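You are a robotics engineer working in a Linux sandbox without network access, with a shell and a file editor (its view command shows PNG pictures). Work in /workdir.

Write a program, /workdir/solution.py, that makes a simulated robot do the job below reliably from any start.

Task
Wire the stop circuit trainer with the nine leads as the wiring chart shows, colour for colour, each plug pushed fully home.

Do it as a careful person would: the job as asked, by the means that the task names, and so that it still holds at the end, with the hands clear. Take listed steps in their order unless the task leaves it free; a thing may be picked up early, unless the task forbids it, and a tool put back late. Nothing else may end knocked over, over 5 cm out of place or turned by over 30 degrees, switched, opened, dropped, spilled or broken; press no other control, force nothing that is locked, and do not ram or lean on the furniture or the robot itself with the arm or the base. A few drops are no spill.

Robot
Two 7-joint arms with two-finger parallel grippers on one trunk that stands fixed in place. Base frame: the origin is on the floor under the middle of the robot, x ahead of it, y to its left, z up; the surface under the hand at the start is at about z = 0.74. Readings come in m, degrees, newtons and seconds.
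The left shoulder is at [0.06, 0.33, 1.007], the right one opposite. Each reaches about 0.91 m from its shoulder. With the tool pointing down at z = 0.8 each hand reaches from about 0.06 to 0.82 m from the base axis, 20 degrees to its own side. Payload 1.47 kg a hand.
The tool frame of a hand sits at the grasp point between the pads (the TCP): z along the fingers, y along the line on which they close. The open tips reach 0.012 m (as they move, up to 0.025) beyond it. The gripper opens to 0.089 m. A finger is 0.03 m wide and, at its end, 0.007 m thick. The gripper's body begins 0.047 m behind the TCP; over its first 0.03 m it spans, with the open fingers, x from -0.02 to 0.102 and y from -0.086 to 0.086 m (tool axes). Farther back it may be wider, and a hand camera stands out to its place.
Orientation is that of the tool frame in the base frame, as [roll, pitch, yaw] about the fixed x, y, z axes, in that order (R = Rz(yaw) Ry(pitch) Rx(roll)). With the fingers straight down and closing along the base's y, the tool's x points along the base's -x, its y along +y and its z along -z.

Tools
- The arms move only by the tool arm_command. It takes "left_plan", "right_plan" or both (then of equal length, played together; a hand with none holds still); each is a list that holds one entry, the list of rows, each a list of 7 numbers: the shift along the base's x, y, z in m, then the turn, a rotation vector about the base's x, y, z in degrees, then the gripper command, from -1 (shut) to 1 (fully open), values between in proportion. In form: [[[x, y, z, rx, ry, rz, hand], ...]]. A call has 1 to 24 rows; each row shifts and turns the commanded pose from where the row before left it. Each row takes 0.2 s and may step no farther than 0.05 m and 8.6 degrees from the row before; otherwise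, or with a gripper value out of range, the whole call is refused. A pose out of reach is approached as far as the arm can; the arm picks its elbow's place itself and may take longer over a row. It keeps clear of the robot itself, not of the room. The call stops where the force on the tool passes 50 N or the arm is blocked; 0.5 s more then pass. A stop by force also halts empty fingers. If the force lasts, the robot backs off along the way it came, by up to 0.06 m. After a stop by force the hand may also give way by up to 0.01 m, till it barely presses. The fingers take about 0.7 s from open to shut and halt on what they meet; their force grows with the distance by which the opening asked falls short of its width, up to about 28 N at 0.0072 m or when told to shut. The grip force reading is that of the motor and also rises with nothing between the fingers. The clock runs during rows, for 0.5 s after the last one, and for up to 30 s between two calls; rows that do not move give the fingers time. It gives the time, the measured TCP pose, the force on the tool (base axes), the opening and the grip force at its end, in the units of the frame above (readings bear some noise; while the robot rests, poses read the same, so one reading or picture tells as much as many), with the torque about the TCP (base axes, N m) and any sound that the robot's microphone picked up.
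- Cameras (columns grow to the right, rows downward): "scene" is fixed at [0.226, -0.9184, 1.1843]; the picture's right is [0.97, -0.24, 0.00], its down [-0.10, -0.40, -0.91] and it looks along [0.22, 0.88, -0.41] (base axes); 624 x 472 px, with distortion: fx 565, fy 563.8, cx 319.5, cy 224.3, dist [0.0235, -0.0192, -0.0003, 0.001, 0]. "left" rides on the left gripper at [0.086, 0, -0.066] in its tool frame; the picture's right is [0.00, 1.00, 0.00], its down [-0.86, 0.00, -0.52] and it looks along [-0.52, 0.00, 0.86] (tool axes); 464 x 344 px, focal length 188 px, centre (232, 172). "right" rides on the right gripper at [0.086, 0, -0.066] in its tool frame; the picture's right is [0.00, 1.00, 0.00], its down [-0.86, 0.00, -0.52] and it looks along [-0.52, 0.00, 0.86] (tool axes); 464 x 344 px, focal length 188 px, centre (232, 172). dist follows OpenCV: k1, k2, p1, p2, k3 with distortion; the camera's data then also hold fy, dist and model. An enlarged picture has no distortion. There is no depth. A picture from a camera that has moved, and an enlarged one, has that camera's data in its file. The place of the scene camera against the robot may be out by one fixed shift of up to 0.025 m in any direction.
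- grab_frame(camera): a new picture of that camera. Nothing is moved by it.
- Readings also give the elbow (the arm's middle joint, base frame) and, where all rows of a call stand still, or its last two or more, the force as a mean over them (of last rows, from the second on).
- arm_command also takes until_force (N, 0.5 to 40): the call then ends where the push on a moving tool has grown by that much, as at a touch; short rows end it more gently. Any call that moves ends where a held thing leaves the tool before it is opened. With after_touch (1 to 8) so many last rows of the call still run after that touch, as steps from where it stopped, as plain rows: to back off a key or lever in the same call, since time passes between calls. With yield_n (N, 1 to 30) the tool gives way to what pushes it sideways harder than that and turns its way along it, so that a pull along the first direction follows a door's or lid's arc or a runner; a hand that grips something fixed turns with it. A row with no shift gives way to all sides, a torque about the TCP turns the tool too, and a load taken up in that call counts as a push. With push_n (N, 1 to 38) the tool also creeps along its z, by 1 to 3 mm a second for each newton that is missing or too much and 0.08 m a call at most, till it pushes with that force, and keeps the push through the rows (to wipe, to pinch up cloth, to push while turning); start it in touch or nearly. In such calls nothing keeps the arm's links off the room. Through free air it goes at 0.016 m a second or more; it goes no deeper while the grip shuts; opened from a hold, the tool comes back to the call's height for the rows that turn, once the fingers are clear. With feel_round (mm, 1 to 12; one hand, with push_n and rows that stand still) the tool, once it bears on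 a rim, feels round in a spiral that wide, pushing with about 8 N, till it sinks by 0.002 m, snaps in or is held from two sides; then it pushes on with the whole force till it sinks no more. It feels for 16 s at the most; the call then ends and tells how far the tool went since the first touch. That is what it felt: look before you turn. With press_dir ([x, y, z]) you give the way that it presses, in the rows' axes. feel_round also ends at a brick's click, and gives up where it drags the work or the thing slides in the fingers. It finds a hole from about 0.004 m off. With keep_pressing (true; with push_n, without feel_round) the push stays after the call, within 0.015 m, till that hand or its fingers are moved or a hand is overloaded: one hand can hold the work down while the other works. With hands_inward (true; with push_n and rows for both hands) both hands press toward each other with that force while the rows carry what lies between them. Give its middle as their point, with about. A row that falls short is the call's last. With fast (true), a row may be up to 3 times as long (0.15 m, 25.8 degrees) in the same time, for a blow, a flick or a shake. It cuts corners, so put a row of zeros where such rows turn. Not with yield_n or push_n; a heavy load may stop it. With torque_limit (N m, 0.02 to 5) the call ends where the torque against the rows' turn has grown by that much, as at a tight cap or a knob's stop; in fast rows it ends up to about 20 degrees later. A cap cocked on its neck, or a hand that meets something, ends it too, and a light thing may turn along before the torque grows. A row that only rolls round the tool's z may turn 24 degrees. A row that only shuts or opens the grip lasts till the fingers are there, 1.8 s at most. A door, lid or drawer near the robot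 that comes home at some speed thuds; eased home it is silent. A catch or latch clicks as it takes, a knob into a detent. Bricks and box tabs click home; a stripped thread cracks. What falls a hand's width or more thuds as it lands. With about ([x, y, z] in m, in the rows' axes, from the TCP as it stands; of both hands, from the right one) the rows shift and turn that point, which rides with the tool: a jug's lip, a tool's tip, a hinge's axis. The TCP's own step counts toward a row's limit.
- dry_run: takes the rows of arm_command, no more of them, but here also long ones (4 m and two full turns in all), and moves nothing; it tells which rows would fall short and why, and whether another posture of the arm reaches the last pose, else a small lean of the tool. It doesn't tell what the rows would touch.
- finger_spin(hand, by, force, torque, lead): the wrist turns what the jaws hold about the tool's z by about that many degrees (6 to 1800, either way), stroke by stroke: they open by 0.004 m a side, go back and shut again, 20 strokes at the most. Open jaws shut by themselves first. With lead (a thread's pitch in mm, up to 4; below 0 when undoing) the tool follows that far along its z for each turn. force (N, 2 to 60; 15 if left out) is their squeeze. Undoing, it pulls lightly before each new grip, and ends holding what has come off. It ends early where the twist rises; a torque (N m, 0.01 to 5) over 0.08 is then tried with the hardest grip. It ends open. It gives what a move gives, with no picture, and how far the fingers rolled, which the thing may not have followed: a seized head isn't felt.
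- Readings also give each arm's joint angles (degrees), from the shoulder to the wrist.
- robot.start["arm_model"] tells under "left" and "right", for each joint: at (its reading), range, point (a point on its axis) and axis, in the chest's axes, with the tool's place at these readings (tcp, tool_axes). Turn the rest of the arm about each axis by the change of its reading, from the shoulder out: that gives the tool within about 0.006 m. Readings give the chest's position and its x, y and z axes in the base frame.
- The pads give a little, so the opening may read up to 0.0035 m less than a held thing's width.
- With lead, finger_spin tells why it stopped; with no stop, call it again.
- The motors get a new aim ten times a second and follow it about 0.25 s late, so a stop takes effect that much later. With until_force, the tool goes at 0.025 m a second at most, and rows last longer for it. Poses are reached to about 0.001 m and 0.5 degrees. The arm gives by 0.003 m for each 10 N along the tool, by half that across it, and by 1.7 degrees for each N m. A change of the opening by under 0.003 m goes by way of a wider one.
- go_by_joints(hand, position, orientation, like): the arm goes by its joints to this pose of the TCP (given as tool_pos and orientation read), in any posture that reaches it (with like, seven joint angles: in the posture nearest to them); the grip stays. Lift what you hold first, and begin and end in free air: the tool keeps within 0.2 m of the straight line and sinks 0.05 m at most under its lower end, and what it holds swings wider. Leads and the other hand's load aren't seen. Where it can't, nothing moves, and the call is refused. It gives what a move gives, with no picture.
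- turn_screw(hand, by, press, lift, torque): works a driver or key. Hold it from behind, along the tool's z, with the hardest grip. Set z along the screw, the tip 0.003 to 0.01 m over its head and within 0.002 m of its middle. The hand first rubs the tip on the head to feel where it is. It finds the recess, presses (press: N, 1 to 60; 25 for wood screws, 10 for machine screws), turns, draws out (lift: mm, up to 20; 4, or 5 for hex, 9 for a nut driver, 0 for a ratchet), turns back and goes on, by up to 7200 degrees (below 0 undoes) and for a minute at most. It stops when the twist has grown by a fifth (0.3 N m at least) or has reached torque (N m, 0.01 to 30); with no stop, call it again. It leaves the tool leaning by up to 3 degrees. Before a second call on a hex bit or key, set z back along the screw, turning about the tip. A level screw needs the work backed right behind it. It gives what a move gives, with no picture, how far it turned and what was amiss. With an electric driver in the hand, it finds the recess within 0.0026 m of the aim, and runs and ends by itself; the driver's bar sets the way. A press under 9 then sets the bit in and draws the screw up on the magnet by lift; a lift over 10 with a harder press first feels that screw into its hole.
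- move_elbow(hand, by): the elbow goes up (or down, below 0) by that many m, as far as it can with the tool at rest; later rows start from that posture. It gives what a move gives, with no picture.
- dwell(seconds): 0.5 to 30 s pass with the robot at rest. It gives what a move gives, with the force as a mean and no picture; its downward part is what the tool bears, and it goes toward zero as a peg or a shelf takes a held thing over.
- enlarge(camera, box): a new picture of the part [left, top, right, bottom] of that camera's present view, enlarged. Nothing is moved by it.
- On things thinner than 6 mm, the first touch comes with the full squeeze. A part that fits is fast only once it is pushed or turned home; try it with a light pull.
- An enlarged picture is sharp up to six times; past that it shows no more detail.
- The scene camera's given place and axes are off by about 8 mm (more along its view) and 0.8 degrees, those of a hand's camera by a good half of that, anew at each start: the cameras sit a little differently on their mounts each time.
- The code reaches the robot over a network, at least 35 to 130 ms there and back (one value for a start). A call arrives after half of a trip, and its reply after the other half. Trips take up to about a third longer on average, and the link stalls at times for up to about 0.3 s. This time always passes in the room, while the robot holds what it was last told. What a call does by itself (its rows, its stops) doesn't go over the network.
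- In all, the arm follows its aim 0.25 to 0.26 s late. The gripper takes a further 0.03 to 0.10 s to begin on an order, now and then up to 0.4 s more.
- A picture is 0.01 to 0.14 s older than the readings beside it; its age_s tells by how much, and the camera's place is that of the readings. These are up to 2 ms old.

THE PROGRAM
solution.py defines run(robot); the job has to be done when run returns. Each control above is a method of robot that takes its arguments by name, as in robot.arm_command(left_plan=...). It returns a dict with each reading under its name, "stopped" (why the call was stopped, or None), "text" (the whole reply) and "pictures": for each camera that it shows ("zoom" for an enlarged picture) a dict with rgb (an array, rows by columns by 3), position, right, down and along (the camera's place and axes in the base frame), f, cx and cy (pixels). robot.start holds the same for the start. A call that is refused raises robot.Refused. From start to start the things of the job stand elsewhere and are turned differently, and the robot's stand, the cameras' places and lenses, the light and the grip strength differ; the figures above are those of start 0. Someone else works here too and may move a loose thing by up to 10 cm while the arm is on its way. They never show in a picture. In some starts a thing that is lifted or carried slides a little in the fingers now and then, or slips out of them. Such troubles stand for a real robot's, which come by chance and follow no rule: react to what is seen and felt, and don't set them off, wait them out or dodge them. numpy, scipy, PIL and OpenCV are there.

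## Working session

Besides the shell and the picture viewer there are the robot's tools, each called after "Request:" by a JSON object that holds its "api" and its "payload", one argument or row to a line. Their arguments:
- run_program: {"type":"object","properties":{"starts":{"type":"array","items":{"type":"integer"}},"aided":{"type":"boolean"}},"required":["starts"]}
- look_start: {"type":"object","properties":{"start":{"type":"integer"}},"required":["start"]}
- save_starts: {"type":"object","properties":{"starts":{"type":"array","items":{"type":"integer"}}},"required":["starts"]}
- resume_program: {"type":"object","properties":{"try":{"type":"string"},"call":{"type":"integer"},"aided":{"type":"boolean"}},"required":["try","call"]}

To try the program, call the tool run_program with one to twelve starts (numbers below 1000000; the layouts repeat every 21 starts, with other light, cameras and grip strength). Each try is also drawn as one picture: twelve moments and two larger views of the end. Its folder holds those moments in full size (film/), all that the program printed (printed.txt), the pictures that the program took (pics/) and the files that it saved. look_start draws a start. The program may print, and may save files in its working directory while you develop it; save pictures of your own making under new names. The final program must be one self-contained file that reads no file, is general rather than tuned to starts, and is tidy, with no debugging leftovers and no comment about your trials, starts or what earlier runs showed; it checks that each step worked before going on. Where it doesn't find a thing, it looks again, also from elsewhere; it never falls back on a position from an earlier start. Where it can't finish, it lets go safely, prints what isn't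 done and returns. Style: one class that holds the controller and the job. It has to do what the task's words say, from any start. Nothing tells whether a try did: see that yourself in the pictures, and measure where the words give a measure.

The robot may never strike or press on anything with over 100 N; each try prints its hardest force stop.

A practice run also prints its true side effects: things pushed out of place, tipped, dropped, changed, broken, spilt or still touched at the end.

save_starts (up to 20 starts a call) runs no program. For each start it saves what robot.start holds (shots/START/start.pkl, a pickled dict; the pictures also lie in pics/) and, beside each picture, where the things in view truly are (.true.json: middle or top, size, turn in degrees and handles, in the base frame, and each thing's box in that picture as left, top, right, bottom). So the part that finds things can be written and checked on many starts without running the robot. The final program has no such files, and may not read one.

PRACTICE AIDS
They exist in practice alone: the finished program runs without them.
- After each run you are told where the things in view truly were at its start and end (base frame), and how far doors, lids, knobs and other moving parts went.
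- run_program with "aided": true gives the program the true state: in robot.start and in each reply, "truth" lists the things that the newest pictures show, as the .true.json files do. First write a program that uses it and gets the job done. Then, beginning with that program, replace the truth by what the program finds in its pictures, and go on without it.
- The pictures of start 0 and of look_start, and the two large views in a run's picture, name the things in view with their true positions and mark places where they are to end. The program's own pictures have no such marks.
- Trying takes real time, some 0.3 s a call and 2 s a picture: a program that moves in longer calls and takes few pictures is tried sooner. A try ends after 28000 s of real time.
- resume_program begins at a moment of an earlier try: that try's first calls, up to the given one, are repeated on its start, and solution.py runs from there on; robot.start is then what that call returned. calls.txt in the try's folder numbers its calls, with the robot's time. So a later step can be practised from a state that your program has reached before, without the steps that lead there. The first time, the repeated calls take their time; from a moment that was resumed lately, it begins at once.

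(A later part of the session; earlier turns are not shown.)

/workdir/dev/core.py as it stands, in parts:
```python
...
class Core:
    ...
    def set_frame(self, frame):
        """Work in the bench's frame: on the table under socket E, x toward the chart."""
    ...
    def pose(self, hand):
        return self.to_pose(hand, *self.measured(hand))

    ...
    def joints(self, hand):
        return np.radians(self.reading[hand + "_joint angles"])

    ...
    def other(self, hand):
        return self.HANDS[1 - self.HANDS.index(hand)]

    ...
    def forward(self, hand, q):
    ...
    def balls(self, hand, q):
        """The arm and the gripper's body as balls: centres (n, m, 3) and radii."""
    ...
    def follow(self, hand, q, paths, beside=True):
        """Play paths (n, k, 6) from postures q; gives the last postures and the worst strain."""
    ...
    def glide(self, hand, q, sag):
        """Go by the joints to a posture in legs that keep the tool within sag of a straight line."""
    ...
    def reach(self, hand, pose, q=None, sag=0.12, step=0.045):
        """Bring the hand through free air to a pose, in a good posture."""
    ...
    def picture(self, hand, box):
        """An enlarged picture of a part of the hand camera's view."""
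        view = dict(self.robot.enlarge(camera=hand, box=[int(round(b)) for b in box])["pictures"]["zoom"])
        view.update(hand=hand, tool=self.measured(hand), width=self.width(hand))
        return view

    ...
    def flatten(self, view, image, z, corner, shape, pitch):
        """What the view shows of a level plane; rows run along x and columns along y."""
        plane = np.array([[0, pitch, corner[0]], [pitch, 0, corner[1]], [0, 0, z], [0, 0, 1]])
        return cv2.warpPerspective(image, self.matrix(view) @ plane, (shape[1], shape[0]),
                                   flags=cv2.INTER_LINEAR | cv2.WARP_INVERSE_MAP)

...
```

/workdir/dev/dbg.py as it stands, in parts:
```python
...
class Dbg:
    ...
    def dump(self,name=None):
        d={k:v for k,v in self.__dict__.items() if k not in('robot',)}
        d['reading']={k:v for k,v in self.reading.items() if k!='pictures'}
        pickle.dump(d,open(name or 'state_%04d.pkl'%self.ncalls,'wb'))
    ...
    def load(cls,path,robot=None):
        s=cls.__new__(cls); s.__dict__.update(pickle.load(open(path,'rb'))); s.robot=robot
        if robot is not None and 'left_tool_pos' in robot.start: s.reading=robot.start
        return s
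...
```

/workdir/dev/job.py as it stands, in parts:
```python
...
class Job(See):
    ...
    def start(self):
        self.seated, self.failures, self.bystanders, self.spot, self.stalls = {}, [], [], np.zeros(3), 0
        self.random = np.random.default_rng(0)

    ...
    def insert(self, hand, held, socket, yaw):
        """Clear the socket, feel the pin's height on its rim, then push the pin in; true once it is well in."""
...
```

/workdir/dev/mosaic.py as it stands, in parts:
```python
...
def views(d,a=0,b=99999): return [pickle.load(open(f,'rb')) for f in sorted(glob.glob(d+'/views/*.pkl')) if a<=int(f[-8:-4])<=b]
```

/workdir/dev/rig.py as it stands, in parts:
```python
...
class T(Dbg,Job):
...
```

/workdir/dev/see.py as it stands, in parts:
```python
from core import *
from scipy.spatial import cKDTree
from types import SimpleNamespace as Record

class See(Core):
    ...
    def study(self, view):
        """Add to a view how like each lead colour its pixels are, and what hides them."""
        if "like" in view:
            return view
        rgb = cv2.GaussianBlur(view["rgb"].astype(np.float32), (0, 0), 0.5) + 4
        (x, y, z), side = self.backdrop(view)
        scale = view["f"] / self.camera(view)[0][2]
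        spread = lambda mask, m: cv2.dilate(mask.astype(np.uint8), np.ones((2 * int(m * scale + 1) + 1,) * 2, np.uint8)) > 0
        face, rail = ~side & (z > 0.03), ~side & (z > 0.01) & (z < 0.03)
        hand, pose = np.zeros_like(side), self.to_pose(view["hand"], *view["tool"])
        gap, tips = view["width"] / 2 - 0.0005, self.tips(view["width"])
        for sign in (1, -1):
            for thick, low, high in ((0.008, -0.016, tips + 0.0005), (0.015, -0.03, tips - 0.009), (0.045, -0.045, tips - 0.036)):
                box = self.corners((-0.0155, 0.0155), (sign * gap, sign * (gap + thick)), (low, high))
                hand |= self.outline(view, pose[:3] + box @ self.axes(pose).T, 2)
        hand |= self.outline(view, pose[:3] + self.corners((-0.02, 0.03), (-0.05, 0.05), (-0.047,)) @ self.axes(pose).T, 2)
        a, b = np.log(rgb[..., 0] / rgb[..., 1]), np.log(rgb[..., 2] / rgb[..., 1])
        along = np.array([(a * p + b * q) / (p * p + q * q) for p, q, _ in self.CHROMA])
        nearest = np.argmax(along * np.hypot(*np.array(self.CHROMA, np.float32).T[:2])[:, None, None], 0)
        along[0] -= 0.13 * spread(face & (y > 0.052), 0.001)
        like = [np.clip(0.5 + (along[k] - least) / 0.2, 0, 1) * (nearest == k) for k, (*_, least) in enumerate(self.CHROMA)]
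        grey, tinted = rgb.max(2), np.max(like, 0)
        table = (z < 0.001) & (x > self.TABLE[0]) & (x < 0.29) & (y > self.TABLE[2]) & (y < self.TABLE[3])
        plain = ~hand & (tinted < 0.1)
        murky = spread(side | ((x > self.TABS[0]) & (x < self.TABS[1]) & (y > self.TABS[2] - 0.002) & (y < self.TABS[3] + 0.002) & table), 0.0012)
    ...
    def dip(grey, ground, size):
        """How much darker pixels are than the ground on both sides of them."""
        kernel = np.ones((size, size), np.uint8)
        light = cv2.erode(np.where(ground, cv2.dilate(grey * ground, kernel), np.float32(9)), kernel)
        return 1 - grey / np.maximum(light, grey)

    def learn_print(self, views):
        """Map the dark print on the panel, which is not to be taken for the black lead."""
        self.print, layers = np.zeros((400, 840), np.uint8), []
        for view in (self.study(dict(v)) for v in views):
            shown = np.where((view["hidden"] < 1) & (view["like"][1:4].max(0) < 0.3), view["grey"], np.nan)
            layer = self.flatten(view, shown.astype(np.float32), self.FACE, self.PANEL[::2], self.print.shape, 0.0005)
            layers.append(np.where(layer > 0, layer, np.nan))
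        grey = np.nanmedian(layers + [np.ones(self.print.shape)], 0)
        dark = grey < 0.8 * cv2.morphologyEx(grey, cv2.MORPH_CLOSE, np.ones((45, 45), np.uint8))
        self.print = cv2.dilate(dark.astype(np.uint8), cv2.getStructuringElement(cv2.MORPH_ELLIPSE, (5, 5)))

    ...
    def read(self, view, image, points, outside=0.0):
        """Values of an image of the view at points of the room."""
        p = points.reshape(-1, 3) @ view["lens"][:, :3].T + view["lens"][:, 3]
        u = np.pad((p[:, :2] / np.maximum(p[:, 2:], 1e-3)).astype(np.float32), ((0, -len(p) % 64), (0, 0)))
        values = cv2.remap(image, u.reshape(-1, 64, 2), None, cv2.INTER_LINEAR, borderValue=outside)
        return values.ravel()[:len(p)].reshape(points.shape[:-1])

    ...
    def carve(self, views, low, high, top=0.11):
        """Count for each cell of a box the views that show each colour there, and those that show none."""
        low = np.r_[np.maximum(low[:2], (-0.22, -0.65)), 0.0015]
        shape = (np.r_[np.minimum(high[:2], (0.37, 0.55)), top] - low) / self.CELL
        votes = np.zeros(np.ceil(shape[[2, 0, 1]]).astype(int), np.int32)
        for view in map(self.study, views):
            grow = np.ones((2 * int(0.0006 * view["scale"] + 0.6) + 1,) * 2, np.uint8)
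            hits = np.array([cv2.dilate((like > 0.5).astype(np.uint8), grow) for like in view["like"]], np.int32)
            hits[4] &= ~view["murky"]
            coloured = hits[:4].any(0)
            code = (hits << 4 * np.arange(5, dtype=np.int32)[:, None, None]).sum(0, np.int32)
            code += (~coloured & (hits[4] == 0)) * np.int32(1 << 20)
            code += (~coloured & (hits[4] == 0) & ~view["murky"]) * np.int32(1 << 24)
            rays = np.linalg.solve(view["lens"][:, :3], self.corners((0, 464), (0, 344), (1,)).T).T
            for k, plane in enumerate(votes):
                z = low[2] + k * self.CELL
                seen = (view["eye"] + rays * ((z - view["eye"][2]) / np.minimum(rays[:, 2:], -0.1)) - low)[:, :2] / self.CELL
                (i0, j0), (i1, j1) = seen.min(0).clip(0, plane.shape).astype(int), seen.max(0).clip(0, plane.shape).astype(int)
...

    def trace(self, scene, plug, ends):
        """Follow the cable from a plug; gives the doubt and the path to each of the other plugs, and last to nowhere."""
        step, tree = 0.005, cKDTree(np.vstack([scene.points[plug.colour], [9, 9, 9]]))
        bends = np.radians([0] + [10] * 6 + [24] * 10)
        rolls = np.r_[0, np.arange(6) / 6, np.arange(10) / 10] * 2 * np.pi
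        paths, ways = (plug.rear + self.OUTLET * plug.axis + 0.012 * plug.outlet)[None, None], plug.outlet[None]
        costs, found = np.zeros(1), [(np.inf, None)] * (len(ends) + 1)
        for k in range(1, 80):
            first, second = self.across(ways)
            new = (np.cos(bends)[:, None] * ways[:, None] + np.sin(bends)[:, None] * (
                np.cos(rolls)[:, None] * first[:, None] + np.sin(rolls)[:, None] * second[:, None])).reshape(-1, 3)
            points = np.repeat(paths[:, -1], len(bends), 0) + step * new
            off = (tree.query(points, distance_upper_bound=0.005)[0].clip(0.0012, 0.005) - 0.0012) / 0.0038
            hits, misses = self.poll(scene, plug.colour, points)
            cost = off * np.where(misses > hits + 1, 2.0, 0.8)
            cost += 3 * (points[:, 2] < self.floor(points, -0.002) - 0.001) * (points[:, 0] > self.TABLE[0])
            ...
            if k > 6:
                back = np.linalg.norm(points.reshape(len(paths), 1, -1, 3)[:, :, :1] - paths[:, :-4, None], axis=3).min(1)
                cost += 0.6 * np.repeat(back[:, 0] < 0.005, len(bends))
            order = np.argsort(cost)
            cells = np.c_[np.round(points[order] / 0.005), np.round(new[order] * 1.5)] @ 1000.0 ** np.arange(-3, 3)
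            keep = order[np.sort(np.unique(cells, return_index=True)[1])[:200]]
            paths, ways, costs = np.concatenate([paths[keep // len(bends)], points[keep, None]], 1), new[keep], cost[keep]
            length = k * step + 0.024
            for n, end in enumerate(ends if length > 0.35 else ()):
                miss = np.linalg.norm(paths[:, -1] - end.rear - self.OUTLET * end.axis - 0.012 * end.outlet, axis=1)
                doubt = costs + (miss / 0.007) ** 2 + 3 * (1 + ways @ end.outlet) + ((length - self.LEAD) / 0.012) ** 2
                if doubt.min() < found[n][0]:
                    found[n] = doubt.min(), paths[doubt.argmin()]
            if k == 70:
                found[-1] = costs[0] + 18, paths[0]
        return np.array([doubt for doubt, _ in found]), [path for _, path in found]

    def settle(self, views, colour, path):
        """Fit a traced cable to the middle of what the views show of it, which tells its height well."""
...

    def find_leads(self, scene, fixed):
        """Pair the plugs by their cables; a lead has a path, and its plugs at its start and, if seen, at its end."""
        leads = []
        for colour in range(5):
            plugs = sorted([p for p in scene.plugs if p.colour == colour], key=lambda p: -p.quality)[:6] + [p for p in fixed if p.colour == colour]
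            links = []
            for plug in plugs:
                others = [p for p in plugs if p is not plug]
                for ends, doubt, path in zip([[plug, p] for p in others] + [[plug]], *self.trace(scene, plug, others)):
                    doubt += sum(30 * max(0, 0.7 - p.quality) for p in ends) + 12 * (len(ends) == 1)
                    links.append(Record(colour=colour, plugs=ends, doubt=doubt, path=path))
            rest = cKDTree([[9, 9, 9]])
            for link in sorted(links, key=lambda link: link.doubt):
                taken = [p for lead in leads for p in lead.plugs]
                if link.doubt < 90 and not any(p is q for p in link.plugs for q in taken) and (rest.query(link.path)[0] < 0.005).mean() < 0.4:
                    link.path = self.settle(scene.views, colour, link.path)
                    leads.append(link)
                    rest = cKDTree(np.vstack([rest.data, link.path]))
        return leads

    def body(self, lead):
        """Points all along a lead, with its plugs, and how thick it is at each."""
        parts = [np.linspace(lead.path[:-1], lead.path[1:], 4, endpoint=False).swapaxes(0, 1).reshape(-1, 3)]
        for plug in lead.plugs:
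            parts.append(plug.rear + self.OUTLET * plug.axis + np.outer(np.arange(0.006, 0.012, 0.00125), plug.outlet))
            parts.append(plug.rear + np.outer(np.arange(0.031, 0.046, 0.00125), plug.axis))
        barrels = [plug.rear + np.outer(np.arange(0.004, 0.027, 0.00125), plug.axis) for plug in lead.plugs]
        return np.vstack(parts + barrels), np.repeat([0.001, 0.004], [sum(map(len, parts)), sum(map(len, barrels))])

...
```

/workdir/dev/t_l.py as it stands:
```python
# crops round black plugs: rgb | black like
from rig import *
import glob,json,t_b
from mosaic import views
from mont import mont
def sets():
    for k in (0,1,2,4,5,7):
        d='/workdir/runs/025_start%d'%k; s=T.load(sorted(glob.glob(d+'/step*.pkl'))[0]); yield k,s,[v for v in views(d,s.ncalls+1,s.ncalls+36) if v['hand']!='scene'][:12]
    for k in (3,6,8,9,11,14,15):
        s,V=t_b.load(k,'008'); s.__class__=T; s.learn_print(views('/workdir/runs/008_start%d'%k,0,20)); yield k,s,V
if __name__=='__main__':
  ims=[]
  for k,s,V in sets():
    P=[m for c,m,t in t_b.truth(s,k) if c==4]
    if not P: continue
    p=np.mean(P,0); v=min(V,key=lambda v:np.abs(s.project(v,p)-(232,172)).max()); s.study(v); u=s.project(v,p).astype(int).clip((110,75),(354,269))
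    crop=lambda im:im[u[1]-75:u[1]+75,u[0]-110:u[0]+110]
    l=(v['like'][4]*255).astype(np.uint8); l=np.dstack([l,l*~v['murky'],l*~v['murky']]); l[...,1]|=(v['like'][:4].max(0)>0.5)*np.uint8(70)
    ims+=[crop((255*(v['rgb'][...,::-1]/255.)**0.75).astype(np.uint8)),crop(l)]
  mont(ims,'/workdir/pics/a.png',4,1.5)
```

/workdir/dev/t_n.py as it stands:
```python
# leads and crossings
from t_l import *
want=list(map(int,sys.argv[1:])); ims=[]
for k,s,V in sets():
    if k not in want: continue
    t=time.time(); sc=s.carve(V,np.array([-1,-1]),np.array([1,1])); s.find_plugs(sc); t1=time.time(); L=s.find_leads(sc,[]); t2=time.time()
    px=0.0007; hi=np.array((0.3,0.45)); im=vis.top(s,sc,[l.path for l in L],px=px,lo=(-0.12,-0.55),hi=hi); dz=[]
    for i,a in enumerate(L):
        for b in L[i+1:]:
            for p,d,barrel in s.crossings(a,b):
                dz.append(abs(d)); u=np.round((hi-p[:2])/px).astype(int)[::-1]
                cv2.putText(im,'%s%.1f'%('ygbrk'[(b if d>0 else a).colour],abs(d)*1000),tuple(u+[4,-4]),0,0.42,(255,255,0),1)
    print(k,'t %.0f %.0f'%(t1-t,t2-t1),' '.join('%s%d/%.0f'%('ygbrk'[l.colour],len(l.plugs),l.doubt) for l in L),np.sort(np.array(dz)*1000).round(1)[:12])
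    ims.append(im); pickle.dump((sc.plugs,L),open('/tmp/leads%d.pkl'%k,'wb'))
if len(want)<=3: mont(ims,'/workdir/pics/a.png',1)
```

```bash
cd /workdir/dev; python - <<'E'
s=open('see.py').read()
s=s.replace('''rgb = cv2.GaussianBlur(view["rgb"].astype(np.float32), (0, 0), 0.5) + 4''','''rgb = cv2.GaussianBlur(view["rgb"] * self.balance[view["hand"]], (0, 0), 0.5) + 4''')
s=s.replace('''a, b = np.log(rgb[..., 0] / rgb[..., 1]), np.log(rgb[..., 2] / rgb[..., 1])''','''a, b = (1.12 * np.log((rgb[..., k] + 13) / (rgb[..., 1] + 13)) for k in (0, 2))''')
s=s.replace('''        """Map the dark print on the panel, which is not to be taken for the black lead."""
        self.print, layers = np.zeros((400, 840), np.uint8), []
''','''        """Balance the cameras' colours on the panel, and map its print, which is not to be taken for the black lead."""
        self.print, self.balance, layers = np.zeros((400, 840), np.uint8), {}, []
        for hand in self.HANDS:
            flat = [self.flatten(v, v["rgb"], self.FACE, (-0.14, -0.24), (60, 90), 0.003) for v in views if v["hand"] == hand]
            pixels = np.vstack([[100, 100, 100], *(f[f[..., 1] > 60] for f in flat)])
            self.balance[hand] = (np.median(pixels[:, 1:2] / pixels.clip(1), 0) * [1.01, 1, 0.96]).astype(np.float32)
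''')
s=s.replace('''            hits = np.array([cv2.dilate((like > 0.5).astype(np.uint8), grow) for like in view["like"]], np.int32)
            hits[4] &= ~view["murky"]
''','''            hits = view["like"] > 0.5
            hits[4] &= ~view["murky"]
            hits = np.array([cv2.dilate(hit.astype(np.uint8), grow) for hit in hits], np.int32)
''')
s=s.replace('''    def trace(self, scene''','''    def mouths(self, plug):
        """Where a plug's cable may begin: the points, the ways, and a cost for each that differs from what was seen."""
        angles = np.radians(np.arange(0, 360, 30))[:, None]
        ways = np.tile(np.cos(angles) * plug.outlet + np.sin(angles) * np.cross(plug.axis, plug.outlet), (2, 1))
        along = np.repeat([self.OUTLET, self.BARREL - self.OUTLET], 12)[:, None]
        return plug.rear + along * plug.axis + 0.012 * ways, ways, 2.5 * (1 - ways @ plug.outlet) ** 0.5 + 3 * (np.arange(24) > 11)

    def trace(self, scene''')
s=s.replace("2.5 * (1 - ways @ plug.outlet) ** 0.5","2.5 * np.linalg.norm(ways - plug.outlet, axis=1)")
s=s.replace('''        paths, ways = (plug.rear + self.OUTLET * plug.axis + 0.012 * plug.outlet)[None, None], plug.outlet[None]
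        costs, found = np.zeros(1), [(np.inf, None)] * (len(ends) + 1)
''','''        (points, ways, costs), found = self.mouths(plug), [(np.inf, None)] * (len(ends) + 1)
        paths, ends = points[:, None], [self.mouths(end) for end in ends]
''')
s=s.replace('''            for n, end in enumerate(ends if length > 0.35 else ()):
                miss = np.linalg.norm(paths[:, -1] - end.rear - self.OUTLET * end.axis - 0.012 * end.outlet, axis=1)
                doubt = costs + (miss / 0.007) ** 2 + 3 * (1 + ways @ end.outlet) + ((length - self.LEAD) / 0.012) ** 2
''','''            for n, (mouths, outward, odd) in enumerate(ends if length > 0.35 else ()):
                miss = (np.linalg.norm(paths[:, -1:] - mouths, axis=2) / 0.007) ** 2 + 3 * (1 + ways @ outward.T) + odd
                doubt = costs + miss.min(1) + ((length - self.LEAD) / 0.012) ** 2
''')
old=s[s.index("    def find_leads"):s.index("    def body(self")]
new='''    def find_leads(self, scene, colour, count, fixed=()):
        """The likeliest leads of a colour; each has a path, and its plugs at its start and, if seen, at its end."""
        plugs, links = sorted([p for p in scene.plugs if p.colour == colour], key=lambda p: -p.quality)[:2 * count + 2], {}
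        plugs = [p for k, p in enumerate(plugs) if p.quality > 0.55 or all(np.linalg.norm(p.centre - q.centre) > 0.016 for q in plugs[:k])]
        for i, plug in enumerate([*fixed, *plugs]):
            others = [(j, p) for j, p in enumerate([*fixed, *plugs]) if j != i]
            for (j, end), doubt, path in zip(others + [(i, None)], *self.trace(scene, plug, [p for _, p in others])):
                ends, key = [plug, end] if end else [plug], frozenset((i, j))
                doubt += sum(30 * max(0, 0.7 - p.quality) for p in ends) + 12 * (not end) - 15 * (min(key) < len(fixed))
                if doubt < min(75, links[key].doubt if key in links else 75):
                    links[key] = Record(colour=colour, plugs=ends, doubt=doubt, path=path, key=key)
        options = [(75 * count, [])] + [(75 * (count - 1) + link.doubt, [link]) for link in links.values()]
        for a, b in itertools.combinations(links.values(), 2) if count > 1 else ():
            if not a.key & b.key:
                options.append((a.doubt + b.doubt + 0.9 * (cKDTree(a.path).query(b.path)[0] < 0.004).sum(), [a, b]))
        least, leads = min(options, key=lambda option: option[0])
        for lead in leads:
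            lead.path = self.settle(scene.views, colour, lead.path)
            lead.margin = min(cost for cost, others in options if not any(lead is other for other in others)) - least
        return leads

'''
s=s.replace(old,new).replace("from core import *\n","from core import *\nimport itertools\n")
open('see.py','w').write(s)
s=open('t_l.py').read()
s=s.replace("s=T.load(sorted(glob.glob(d+'/step*.pkl'))[0]); yield","s=T.load(sorted(glob.glob(d+'/step*.pkl'))[0]); s.learn_print(views(d,4,s.ncalls)); yield")
s=s.replace("def sets():","def sets(want=range(99)):").replace("        d='/workdir/runs/025","        if k not in want: continue\n        d='/workdir/runs/025").replace("        s,V=t_b.load","        if k not in want: continue\n        s,V=t_b.load").replace("views('/workdir/runs/008_start%d'%k,0,20)","views('/workdir/runs/008_start%d'%k,0,T.load('/workdir/runs/008_start%d/setup.pkl'%k).ncalls)")
open('t_l.py','w').write(s)
s=open('t_n.py').read()
s=s.replace("in sets():","in sets(want):").replace("L=s.find_leads(sc,[])","L=[l for c in range(5) for l in s.find_leads(sc,c,1+(c<4))]").replace("'%s%d/%.0f'%('ygbrk'[l.colour],len(l.plugs),l.doubt)","'%s%d/%.0f/%.0f'%('ygbrk'[l.colour],len(l.plugs),l.doubt,l.margin)").replace("[:12])","[:7])")
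open('t_n.py','w').write(s)
E
rm -f ../pics/a.png; (python t_n.py 0 4; python t_n.py 1 8 9 11 14 ) & python t_n.py 2 5 7 3 6 15; wait
```

```text
0 t 10 12 y2/8/29 y2/18/21 g1/72/3 g2/7/21 b2/9/28 b2/16/25 r2/7/29 r2/8/28 k2/10/28 [ 3.2  3.6  7.5  7.6  8.2 14.3]
4 t 11 16 y2/10/9 y2/9/28 g2/22/1 g2/27/1 b2/14/16 b2/19/16 r2/7/27 r2/12/6 k2/26/4 [0.1 0.2 0.5 2.6 3.1 3.3 3.5]
2 t 11 14 y1/74/0 y2/7/22 g2/8/11 g2/11/15 b2/10/27 b2/8/28 r2/8/17 r2/7/17 k2/28/18 [3.2 3.2 4.1 4.3 5.1 9.6 9.8]
5 t 11 14 y2/10/9 y2/19/25 g2/7/5 g2/31/5 b2/5/28 b2/13/27 r2/6/8 r2/7/8 k2/34/17 [0.  0.2 1.3 2.  2.6 3.2 3.2]
7 t 11 12 y1/37/10 y2/12/20 g2/10/26 g1/39/35 b2/9/26 b2/12/26 r2/23/21 r2/10/29 k2/16/26 [0.  0.1 0.5 0.9 1.7 3.5 3.7]
3 t 10 14 y2/10/11 y2/8/11 g2/8/27 g2/13/24 b2/9/2 b1/36/2 r2/8/28 r2/13/26 k2/12/28 [1.2 1.3 2.6 3.6 3.8 4.  4.6]
6 t 14 14 y2/21/18 y2/20/21 g2/7/28 g2/17/22 b2/13/27 b2/10/27 r2/10/2 r2/8/28 k2/20/21 [ 0.   0.5  0.5  3.5  3.7  9.9 11.2]
15 t 13 13 y2/9/26 y2/9/27 g2/7/19 g2/13/26 b2/5/30 b2/8/28 r2/9/19 r2/12/19 k2/10/26 [ 3.2  3.4  3.4  3.5  5.5 13.2 19.2]
1 t 13 13 y1/43/25 y1/45/6 g2/13/27 g2/13/25 b2/9/28 b2/15/24 r2/8/4 r2/11/4 k2/30/17 [0.1 0.5 1.2 1.7 2.  2.4 3.2]
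8 t 13 16 y2/19/5 y2/26/5 g2/10/28 g2/18/2 b2/7/29 b2/15/28 r2/8/17 r2/9/6 k2/22/10 [0.1 0.6 0.9 3.  3.1 3.5 4.1]
9 t 13 13 y2/5/29 y2/7/29 g2/13/9 g2/11/9 b2/21/17 b2/13/27 r2/11/4 r1/38/4 k1/58/17 [0.  0.9 1.8 2.8 6.5 6.7 7.2]
11 t 13 15 y2/9/28 y2/7/30 g2/9/20 g2/14/24 b2/15/2 b2/15/26 r2/16/2 r2/33/10 k1/44/31 [0.1 0.6 0.7 0.9 2.9 3.6 4.3]
14 t 10 13 y2/7/6 y2/12/29 g2/6/4 g2/8/28 b2/13/26 b2/27/15 r2/4/29 r2/12/25 k1/41/34 [0.2 0.6 2.  2.7 3.1 4.7 7.4]
```

View /workdir/pics/a.png

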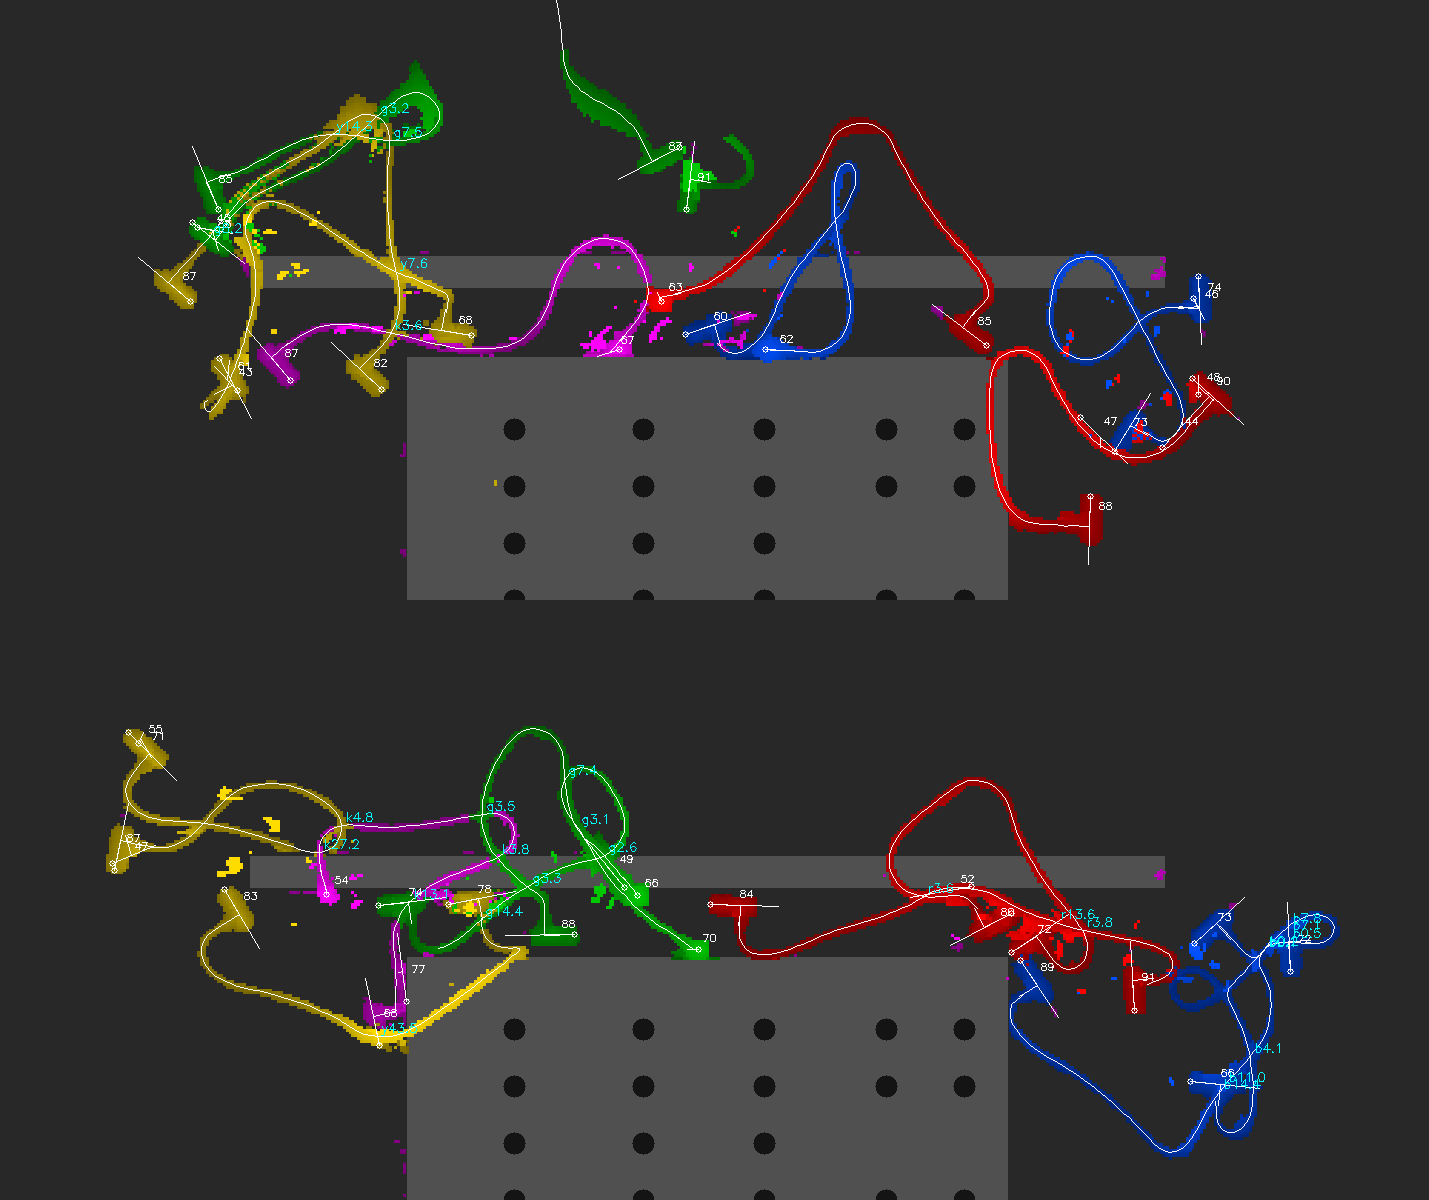

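```bash
cd /workdir/dev
grep -hE "out of reach|refused" ../runs/025_*/log.txt | sed -E 's/ +/ /g' | cut -c1-330 | head -14; python - <<'E'
from rig import *
s=T.load('/workdir/runs/025_start0/step_0142.pkl')
for h in s.HANDS:
    print(h,np.degrees(s.arms[h]['range']).round().tolist(), s.arms[h]['point'][:2].round(3))
for q in ([0,-50,0,100,0,60,0],[0,-60,0,90,0,70,0],[0,-70,0,80,0,80,0],[0,-45,0,130,0,90,0],[0,-60,0,60,0,100,0],[0,-60,0,110,0,110,0]):
    p,r,P,a=s.forward('left',np.radians([q]).astype(float)); B=lambda x:(s.turn@x+s.origin).round(2)
    print(q,'tcp',B(p[0]),'z',r[0][:,2].round(1),'elbow',B(P[0,3]),'wrist',B(P[0,5]))
import glob
for k in range(21):
    st=pickle.load(open('/workdir/shots/%d/start.pkl'%k,'rb'))
E
python - <<'E'
from rig import *
import glob
for f in sorted(glob.glob('/workdir/runs/008_start*/end.pkl'))+sorted(glob.glob('/workdir/runs/007_start*/end.pkl')):
    s=T.load(f); print(f.split('/')[3][9:],s.frame[:2].round(2),round(np.degrees(s.frame[3])),end=' | ')
E
```

```text
[ 158 250.1 41] cmd right 4 [-0.2259 0.2402 0.129 0.0679 31.6 -0.1 ] w 0.089 F [ 1. -0.6 0.4] ['right hand out of reach, approached as far as the arm can: row 1 (row 1: the arm would meet the other arm; short by 0.022 m and 4.0 degrees)']
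[ 137 227.2 36] jump refused it found no way there; nothing moved [[ 34. -64. -1. 161. -8. 73. 36.]
[ 139 229.3 36] jump refused it found no way there; nothing moved [[-14. -72. 15. 160. 20. 96. -3.]
[ 213 329.6 57] jump refused it found no way there; nothing moved [[ 73. -18. 11. 140. -38. 58. 104.]
[ 215 337.4 57] jump refused it found no way there; nothing moved [[ 19. -40. 40. 153. 10. 59. 48.]
[ 217 339.4 57] jump refused it found no way there; nothing moved [[ 39. -12. 0. 114. 0. 78. 41.]
[ 219 341.1 57] jump refused it found no way there; nothing moved [[ -0. -36. 25. 146. 26. 65. -0.]
[ 19 25.3 3] cmd left 6 [-0.1835 -0.0976 0.1554 -0.05 9.9 0.1 ] w 0.0888 F [ 0.1 0.1 -0.3] ['left hand out of reach, approached as far as the arm can: row 5 (row 5: the arm would meet the other arm; short by 0.013 m and 0.0 degrees)']
[ 20 26.1 3] cmd left 5 [-0.1996 -0.0762 0.1737 -0.05 9.9 -0.1 ] w 0.0888 F [-0.1 0.2 0.2] ['left hand out of reach, approached as far as the arm can: row 1 (row 1: the arm would meet the other arm; short by 0.011 m and 0.0 degrees)']
[ 40 58.4 5] cmd right 7 [-0.2447 -0.1355 0.2419 0.0493 10.2 0.2 ] w 0.0888 F [-1. 0.5 -0.4] ["right hand out of reach, approached as far as the arm can: row 6 (row 6: the arm would meet the robot's body; short by 0.033 m and 0.0 degrees)"]
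[ 207 346.5 71] jump refused it found no way there; nothing moved [[ 86. 14. 9. 122. -45. 58. 124.]
[ 208 346.5 71] jump refused it found no way there; nothing moved [[ 86. 14. 9. 122. -45. 58. 124.]
[ 209 346.5 71] jump refused it found no way there; nothing moved [[ 86. 14. 9. 122. -45. 58. 124.]
[ 210 346.5 71] jump refused it found no way there; nothing moved [[ 86. 14. 9. 122. -45. 58. 124.]
left [[-175.0, 175.0], [-116.0, 118.0], [-175.0, 175.0], [-3.0, 181.0], [-175.0, 175.0], [-95.0, 178.0], [-175.0, 175.0]] [[-0.37   0.425  0.267]
 [-0.37   0.425  0.267]]
right [[-175.0, 175.0], [-116.0, 118.0], [-175.0, 175.0], [-3.0, 181.0], [-175.0, 175.0], [-95.0, 178.0], [-175.0, 175.0]] [[-0.37  -0.235  0.267]
 [-0.37  -0.235  0.267]]
[0, -50, 0, 100, 0, 60, 0] tcp [0.34 0.33 1.5 ] z [ 0.9 -0.  -0.3] elbow [-0.13  0.33  1.24] wrist [0.08 0.33 1.52]
[0, -60, 0, 90, 0, 70, 0] tcp [0.19 0.33 1.57] z [ 1.  -0.  -0.2] elbow [-0.17  0.33  1.2 ] wrist [-0.06  0.33  1.53]
[0, -70, 0, 80, 0, 80, 0] tcp [0.03 0.33 1.58] z [ 1. -0. -0.] elbow [-0.2   0.33  1.16] wrist [-0.21  0.33  1.51]
[0, -45, 0, 130, 0, 90, 0] tcp [0.32 0.33 1.12] z [ 0.1 -0.  -1. ] elbow [-0.11  0.33  1.25] wrist [0.22 0.33 1.36]
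[0, -60, 0, 60, 0, 100, 0] tcp [0.01 0.33 1.57] z [ 1.  -0.  -0.2] elbow [-0.17  0.33  1.2 ] wrist [-0.25  0.33  1.54]
[0, -60, 0, 110, 0, 110, 0] tcp [0.2  0.33 1.27] z [ 0.3 -0.  -0.9] elbow [-0.17  0.33  1.2 ] wrist [0.04 0.33 1.48]
1 [0.58 0.11] 0 | 11 [0.43 0.05] 0 | 14 [0.48 0.1 ] 0 | 15 [0.48 0.01] 0 | 2 [ 0.43 -0.04] 0 | 3 [ 0.48 -0.04] 0 | 4 [0.38 0.1 ] 0 | 5 [ 0.38 -0.09] 0 | 6 [0.38 0.  ] 0 | 7 [0.53 0.1 ] 0 | 8 [ 0.48 -0.04] 0 | 9 [0.48 0.01] 0 | 0 [ 0.43 -0.09] 0 | 10 [0.43 0.25] 0 | 13 [ 0.43 -0.1 ] 0 | 
```

```bash
cd /workdir/dev; grep -A1 -E "refused" ../runs/025_*/log.txt | sed -E 's/ +/ /g; s/.*runs.025_//; s/log.txt//; s/jump refused it found no way there; nothing moved//' | grep -v '^--' | paste - - | cut -c1-170; cat > /workdir/solution.py <<'E'
import sys; sys.path.insert(0,'/workdir/dev')
from rig import *
def run(robot):
    s=T(robot); s.set_frame([0,0,0.74,0]); res=[]
    import time
    for h,sg in (('left',1),('right',-1)):
        t=time.time(); ok=s.glide(h,np.radians([0,-62,0,100,0,105,0.]),0.12); print(h,ok,s.reading['time_s'],s.pose(h).round(2),s.ncalls)
    rng=np.random.default_rng(0)
    for h,sg in (('left',1),('right',-1)):
        for yaw in (0,90,-90,170):
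            a=np.r_[0.42,0.1*sg,0.2,yaw,0,0]
            if not s.reach(h,a): print('no',h,yaw); continue
            for k in range(14):
                b=np.r_[rng.uniform(-0.05,0.12),rng.choice([0.33,-0.33,0,0.2*sg,-0.2*sg]),rng.choice([0.07,0.15,0.3,0.45]),yaw,0,0]
                d=(b-a)[:3]/24; r=robot.dry_run(**{h+'_plan':[[[*d.tolist(),0,0,0,1]]*24]})
                res.append((h,s.joints(h),s.joints(s.other(h)),s.pose(h),b,r['text']))
        s.reach(h,np.r_[0.42,0.1*sg,0.3,0,0,0]); s.glide(h,np.radians([0,-62,0,100,0,105,0.]),0.12)
    pickle.dump(res,open('probe.pkl','wb')); s.dump('end.pkl'); print(res[0][-1][:400])
    s.glide('left',np.radians([-150,-10,0,100,0,20,0.]),0.2); s.picture('left',(0,0,464,344))
E
```

```text
start4/:[ 137 227.2 36]  [[ 34. -64. -1. 161. -8. 73. 36.]	start4/- [-48. -86. 13. 163. 27. 114. -35.]]
start4/:[ 139 229.3 36]  [[-14. -72. 15. 160. 20. 96. -3.]	start4/- [-84. -94. 1. 167. 22. 128. -70.]]
start4/:[ 213 329.6 57]  [[ 73. -18. 11. 140. -38. 58. 104.]	start4/- [-25. -85. 55. 169. 58. 79. -17.]]
start4/:[ 215 337.4 57]  [[ 19. -40. 40. 153. 10. 59. 48.]	start4/- [-25. -85. 55. 169. 58. 79. -17.]]
start4/:[ 217 339.4 57]  [[ 39. -12. 0. 114. 0. 78. 41.]	start4/- [-25. -85. 55. 169. 58. 79. -17.]]
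start4/:[ 219 341.1 57]  [[ -0. -36. 25. 146. 26. 65. -0.]	start4/- [-25. -85. 55. 169. 58. 79. -17.]]
start5/:[ 207 346.5 71]  [[ 86. 14. 9. 122. -45. 58. 124.]	start5/- [ 81. 25. 0. 97. -14. 56. 89.]]
start5/:[ 208 346.5 71]  [[ 86. 14. 9. 122. -45. 58. 124.]	start5/- [ 83. 20. 4. 109. -30. 57. 106.]]
start5/:[ 209 346.5 71]  [[ 86. 14. 9. 122. -45. 58. 124.]	start5/- [ 84. 18. 6. 113. -35. 58. 112.]]
start5/:[ 210 346.5 71]  [[ 86. 14. 9. 122. -45. 58. 124.]	start5/- [ 84. 17. 7. 115. -37. 58. 115.]]
start5/:[ 211 346.5 71]  [[ 86. 14. 9. 122. -45. 58. 124.]	start5/- [ 85. 16. 8. 117. -40. 58. 118.]]
start5/:[ 212 346.5 71]  [[ 86. 14. 9. 122. -45. 58. 124.]	start5/- [ 79. -12. 0. 114. 0. 78. 80.]]
start5/:[ 213 346.5 71]  [[ 86. 14. 9. 122. -45. 58. 124.]	start5/- [ 84. 1. 6. 118. -22. 69. 104.]]
start5/:[ 214 346.5 71]  [[ 86. 14. 9. 122. -45. 58. 124.]	start5/- [ 85. 5. 7. 119. -30. 66. 111.]]
start5/:[ 215 346.5 71]  [[ 86. 14. 9. 122. -45. 58. 124.]	start5/- [ 85. 7. 8. 120. -33. 64. 115.]]
start5/:[ 217 348.1 71]  [[ 84. 9. 10. 121. -37. 62. 118.]	start5/- [ 85. 5. 7. 119. -30. 66. 111.]]
start5/:[ 307 490.0 98]  [[ 50. 37. 11. 75. -3. 71. 59.]	start5/- [ 45. 52. 25. 55. -20. 77. 78.]]
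start5/:[ 309 492.7 98]  [[ 47. 44. 18. 65. -11. 74. 68.]	start5/- [ 45. 52. 25. 55. -20. 77. 78.]]
start5/:[ 311 494.6 98]  [[ 55. -12. 2. 114. 0. 77. 66.]	start5/- [ 45. 52. 25. 55. -20. 77. 78.]]
start5/:[ 313 496.0 98]  [[ 48. 16. 13. 94. -9. 71. 70.]	start5/- [ 45. 52. 25. 55. -20. 77. 78.]]
```

Request:
{"api": "run_program", "payload": {
  "starts": [7]
}}

```text
start 7: the program ran to its end; ended at 74 s after 145 calls; force stops 1, the hardest at 50 N; side effects: none; picture: runs/026_start7/film.png
truly, at the start (base frame, m): yellow lead middle [0.651, 0.252, 0.757]; yellow plug middle [0.606, 0.256, 0.746], turned 28.0 degrees; yellow plug middle [0.605, 0.216, 0.747], turned -134.0 degrees; yellow lead middle [0.809, 0.296, 0.746]; yellow plug middle [0.853, 0.329, 0.747], turned -79.0 degrees; yellow plug middle [0.724, 0.265, 0.746], turned 132.0 degrees; green lead middle [0.651, 0.304, 0.754]; green plug middle [0.603, 0.141, 0.747], turned 62.0 degrees; green plug middle [0.66, 0.416, 0.747], turned 102.0 degrees; green lead middle [0.545, 0.369, 0.753]; green plug middle [0.59, 0.322, 0.746], turned -122.0 degrees; green plug middle [0.582, 0.298, 0.754], turned 130.0 degrees; black lead middle [0.674, -0.123, 0.756]; black plug middle [0.717, -0.261, 0.747], turned -160.0 degrees; black plug middle [0.602, 0.013, 0.75], turned 135.0 degrees; blue lead middle [0.549, -0.067, 0.777]
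truly, at the end (base frame, m): yellow lead middle [0.651, 0.252, 0.757]; yellow plug middle [0.606, 0.256, 0.746], turned 28.0 degrees; yellow plug middle [0.605, 0.216, 0.747], turned -134.0 degrees; yellow lead middle [0.809, 0.296, 0.746]; yellow plug middle [0.853, 0.329, 0.747], turned -79.0 degrees; yellow plug middle [0.724, 0.265, 0.746], turned 132.0 degrees; green lead middle [0.651, 0.304, 0.754]; green plug middle [0.603, 0.141, 0.747], turned 62.0 degrees; green plug middle [0.66, 0.416, 0.747], turned 102.0 degrees; green lead middle [0.545, 0.369, 0.753]; green plug middle [0.59, 0.322, 0.746], turned -122.0 degrees; green plug middle [0.582, 0.298, 0.754], turned 130.0 degrees; black lead middle [0.674, -0.123, 0.756]; black plug middle [0.717, -0.261, 0.747], turned -160.0 degrees; black plug middle [0.602, 0.013, 0.75], turned 135.0 degrees; blue lead middle [0.549, -0.067, 0.777]
left True 4.9 [ 0.19  0.33  0.62  0.1  37.1   0.  ] 1
right True 9.4 [ 0.19 -0.33  0.62  0.   36.8   0.1 ] 4
every row is in reach
```

```bash
cd /workdir/dev; cut -c1-260 ../runs/026_start7/log.txt | tail; cat > t_q.py <<'E'
from rig import *
import re
s=T.load('/workdir/runs/026_start7/end.pkl'); R=pickle.load(open('/workdir/runs/026_start7/probe.pkl','rb'))
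import collections; print(collections.Counter(re.sub(r'[\d.]+','#',r[-1])[:110] for r in R).most_common(6))
for h,q,qo,a,b,t in R:
    m=re.search(r'rows? (\d+)',t); n=int(m.group(1)) if m and 'every' not in t else 24
    p=a+(b-a)*np.r_[[n/24]*3,0,0,0]; p[3:]=a[3:]
    e,_=s.follow(h,q[None],np.array([[a,p]]),False); c,r=s.balls(h,e); c=c[0]; out=[]
    for g in (h,s.other(h)):
        sh=s.arms[g]['point'][0]; d=np.hypot(np.linalg.norm((c-sh)[:,:2],axis=1),(c[:,2]-sh[2]).clip(0))-r; d[:6]+=9*(g==h); out.append('%d:%.0f'%(d.argmin(),d.min()*1000))
    why=re.search(r'(would meet[^;]*|joint[^;]*|out of[^;]*)',t)
    if n<24 or min(int(o.split(':')[1]) for o in out)<110: print(h[0],n,p[:4].round(2),out,'J4 %.0f'%np.degrees(e[0,3]),why and why.group(1)[11:24] if n<24 else 'ok',end=' | ')
E
python t_q.py | sed -E 's/ +/ /g' | cut -c1-5200
```

```text
[   1    4.9     1] jump refused it found no way there; nothing moved [[  32.   -6.   -2.  113.   -0.   73. -150.]
 [   0.  -62.    0.  100.    0.  105.    0.]]
[  14   35.1     2] jump refused it found no way there; nothing moved [[ 36. -10.  -4. 116.  -1.  74.  33.]
 [  0. -62.   0. 100.   0. 105.   0.]]
[  25   65.1     2] jump refused it found no way there; nothing moved [[ 37. -10.  -4. 116.  -1.  74.  33.]
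 [  0. -62.   0. 100.   0. 105.   0.]]
[  28   68.8     2] jump refused it found no way there; nothing moved [[ -0. -62.   0. 100.   0. 105.   0.]
 [-73. -67. -28.  99.  -8.  92. -27.]]
[  32   74.2     2]   jump left False [ -0.435   0.628   0.642 142.7    68.1     4.6  ] [-141.  -13.   -7.  100.   -1.   26.   -2.] ['stopped (left hand): the force on the tool passed its limit at 50 N (the readings are from after the stop); the commanded pose
[('every row is in reach', 41), ('left hand would fall short: row #, #, #, #, #, #, # (row #: the arm would meet the other arm; short by # m and', 5), ('right hand would fall short: row #, #, # (row #: the arm would meet the other arm; short by # m and # degrees;', 4), ("left hand would fall short: row #, #, # (row #: the arm would meet the robot's body; short by # m and # degree", 3), ('left hand would fall short: row #, #, #, #, #, #, #, # (row #: the arm would meet the other arm; short by # m ', 3), ('right hand would fall short: row #, #, #, #, # (row #: the arm would meet the other arm; short by # m and # de', 3)]
l 15 [ 0.13 0.24 0.12 -0.1 ] ['6:49', '9:513'] J4 181 at its end (1 | l 21 [ 0.1 -0.16 0.29 -0.1 ] ['6:411', '9:139'] J4 104 the other arm | l 23 [ 0.1 0.2 0.08 -0.1 ] ['6:49', '9:439'] J4 181 at its end (1 | l 22 [ 0.1 -0.18 0.08 -0.1 ] ['6:350', '9:102'] J4 119 the other arm | l 20 [ 0.15 0.29 0.28 -0.1 ] ['10:95', '9:575'] J4 156 the robot's b | l 15 [ 0.13 0.24 0.12 -0.1 ] ['6:49', '9:513'] J4 181 at its end (1 | l 22 [ 0.09 0.19 0.15 -0.1 ] ['6:67', '9:463'] J4 177 the robot's b | l 23 [ 0.08 -0.19 0.3 90.1 ] ['11:417', '10:147'] J4 96 the other arm | l 21 [ 0.11 0.19 0.16 90.1 ] ['11:48', '7:467'] J4 176 the robot's b | l 22 [ 0.01 0.01 0.29 90.1 ] ['11:233', '8:322'] J4 133 the robot's b | l 17 [ 0.15 -0.2 0.16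 90.1 ] ['6:403', '8:105'] J4 106 the other arm | l 17 [ 0.16 -0.2 0.16 90.1 ] ['6:404', '8:109'] J4 105 the other arm | l 18 [ 0.12 -0.22 0.39 90.1 ] ['11:483', '10:192'] J4 66 the other arm | l 21 [ 0.02 -0.28 0.42 90.1 ] ['11:519', '9:183'] J4 41 its end (1 is | l 20 [ 0.14 -0.26 0.09 90.1 ] ['6:439', '7:52'] J4 96 the other arm | l 18 [ 0.18 0.27 0.1 90.1 ] ['6:49', '7:560'] J4 181 its end (1 is | l 21 [ 0.04 0.19 0.09 -90. ] ['6:49', '11:393'] J4 181 at its end (1 | l 21 [ 0.07 -0.16 0.09 -90. ] ['6:338', '11:54'] J4 122 the other arm | l 22 [ 0.04 -0.18 0.29 -90. ] ['6:423', '11:97'] J4 100 the other arm | l 21 [ 0.06 0.19 0.09 -90. ] ['6:49', '11:387'] J4 181 at its end (1 | l 16 [ 0.16 0.25 0.17 -90. ] ['6:71', '11:480'] J4 177 the robot's b | l 18 [ 0.15 -0.22 0.39 -90. ] ['6:522', '11:189'] J4 64 the other arm | l 19 [ 0.18 0.28 0.16 -90. ] ['6:64', '11:511'] J4 178 the robot's b | l 18 [ 0.14 -0.22 0.39 -90. ] ['6:521', '11:184'] J4 65 the other arm | l 17 [ 0.14 -0.2 0.27 169.9 ] ['6:443', '10:110'] J4 94 the other arm | l 16 [ 0.12 0.25 0.27 169.9 ] ['11:74', '10:531'] J4 159 the robot's b | l 22 [ 0.01 0.01 0.43 169.9 ] ['9:346', '10:360'] J4 108 the robot's b | l 18 [ 0.18 -0.22 0.39 169.9 ] ['6:528', '10:206'] J4 61 the other arm | l 18 [ 0.13 -0.22 0.1 169.9 ] ['6:405', '10:70'] J4 105 the other arm | l 23 [ 0.01 0. 0.3 169.9 ] ['9:285', '10:294'] J4 133 the robot's b | l 19 [ 0.05 -0.14 0.28 169.9 ] ['6:385', '10:153'] J4 110 the other arm | r 18 [ 0.16 -0.27 0.1 0. ] ['6:49', '10:550'] J4 181 at its end (1 | r 20 [0.14 0.26 0.28 0. ] ['6:496', '10:92'] J4 76 the other arm | r 19 [ 0.17 -0.28 0.1 0. ] ['6:49', '10:565'] J4 181 at its end (1 | r 23 [ 0.11 -0.2 0.08 0. ] ['6:49', '10:438'] J4 181 at its end (1 | r 17 [ 0.13 -0.26 0.16 0. ] ['8:47', '10:537']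 J4 179 the robot's b | r 22 [0.14 0.29 0.29 0. ] ['6:532', '10:94'] J4 59 the other arm | r 16 [ 0.14 -0.25 0.11 0. ] ['6:49', '10:524'] J4 181 at its end (1 | r 19 [ 0.17 -0.28 0.1 0. ] ['6:49', '10:564'] J4 181 at its end (1 | r 24 [-0.03 -0.2 0.15 0. ] ['6:87', '10:478'] J4 174 ok | r 21 [0.1 0.16 0.29 0. ] ['6:411', '10:138'] J4 103 the other arm | r 21 [0.13 0.28 0.29 0. ] ['6:513', '10:86'] J4 69 the other arm | r 22 [0.12 0.18 0.29 0. ] ['6:426', '10:137'] J4 99 the other arm | r 24 [ 0.11 -0.2 0.15 0. ] ['6:62', '10:473'] J4 178 ok | r 18 [ 0.14 -0.27 0.28 89.9 ] ['10:78', '11:501'] J4 157 the robot's b | r 23 [ 0.11 0.19 0.08 89.9 ] ['6:362', '11:46'] J4 116 the other arm | r 18 [ 0.12 0.22 0.39 89.9 ] ['6:519', '11:180'] J4 66 the other arm | r 22 [-0. -0.01 0.43 89.9 ] ['9:368', '11:325'] J4 107 the robot's b | r 15 [ 0.13 0.17 0.17 89.9 ] ['6:367', '11:74'] J4 115 the other arm | r 16 [ 0.12 -0.25 0.27 89.9 ] ['10:77', '11:478'] J4 159 the robot's b | r 22 [ 0.03 0.17 0.29 89.9 ] ['6:423', '11:98'] J4 100 the other arm | r 23 [ 0.12 -0.2 0.08 89.9 ] ['6:49', '11:388'] J4 181 at its end (1 | r 18 [ 0.17 0.22 0.16 89.9 ] ['6:422', '11:82'] J4 101 the other arm | r 19 [ 0.17 0.24 0.28 -90.1 ] ['11:477', '9:114'] J4 81 the other arm | r 17 [ 0.13 0.2 0.11 -90.1 ] ['6:388', '7:86'] J4 110 the other arm | r 23 [ 0.12 0.19 0.3 -90.1 ] ['11:421', '9:147'] J4 95 the other arm | r 23 [ 0.11 0.19 0.08 -90.1 ] ['6:364', '7:96'] J4 116 the other arm | r 16 [ 0.12 0.19 0.27 -90.1 ] ['11:415', '9:134'] J4 100 the other arm | r 22 [ 0.1 0.18 0.08 -90.1 ] ['6:352', '7:105'] J4 119 the other arm | r 24 [ 0.05 -0.2 0.3 -90.1 ] ['11:91', '8:501'] J4 150 ok | r 17 [ 0.15 -0.26 0.11 -90.1 ] ['6:49', '7:543'] J4 181 7 at its end | r 20 [ 0.17 0.26 0.28 -90.1 ] ['11:495', '9:107']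 J4 74 the other arm | r 20 [ 0.03 -0.02 0.41 170.1 ] ['10:326', '9:352'] J4 114 the robot's b | r 21 [ 0.06 -0.19 0.09 170.1 ] ['6:49', '9:441'] J4 181 at its end (1 | r 21 [ 0.09 0.16 0.29 170.1 ] ['6:411', '9:140'] J4 104 the other arm | r 20 [ 0.16 0.26 0.09 170.1 ] ['6:444', '11:33'] J4 94 the other arm | r 24 [ -0.02 -0.2 0.15 170.1 ] ['6:68', '9:476'] J4 177 ok | r 15 [ 0.14 -0.24 0.17 170.1 ] ['10:61', '9:520'] J4 177 the robot's b | r 18 [ 0.18 -0.27 0.16 170.1 ] ['11:54', '9:556'] J4 176 the robot's b | r 19 [ 0.17 0.24 0.4 170.1 ] ['6:546', '11:194'] J4 50 the other arm | r 18 [ 0.18 -0.27 0.1 170.1 ] ['6:49', '11:569'] J4 181 the robot's b | r 16 [ 0.12 0.19 0.11 170.1 ] ['6:369', '7:98'] J4 114 the other arm | 
```

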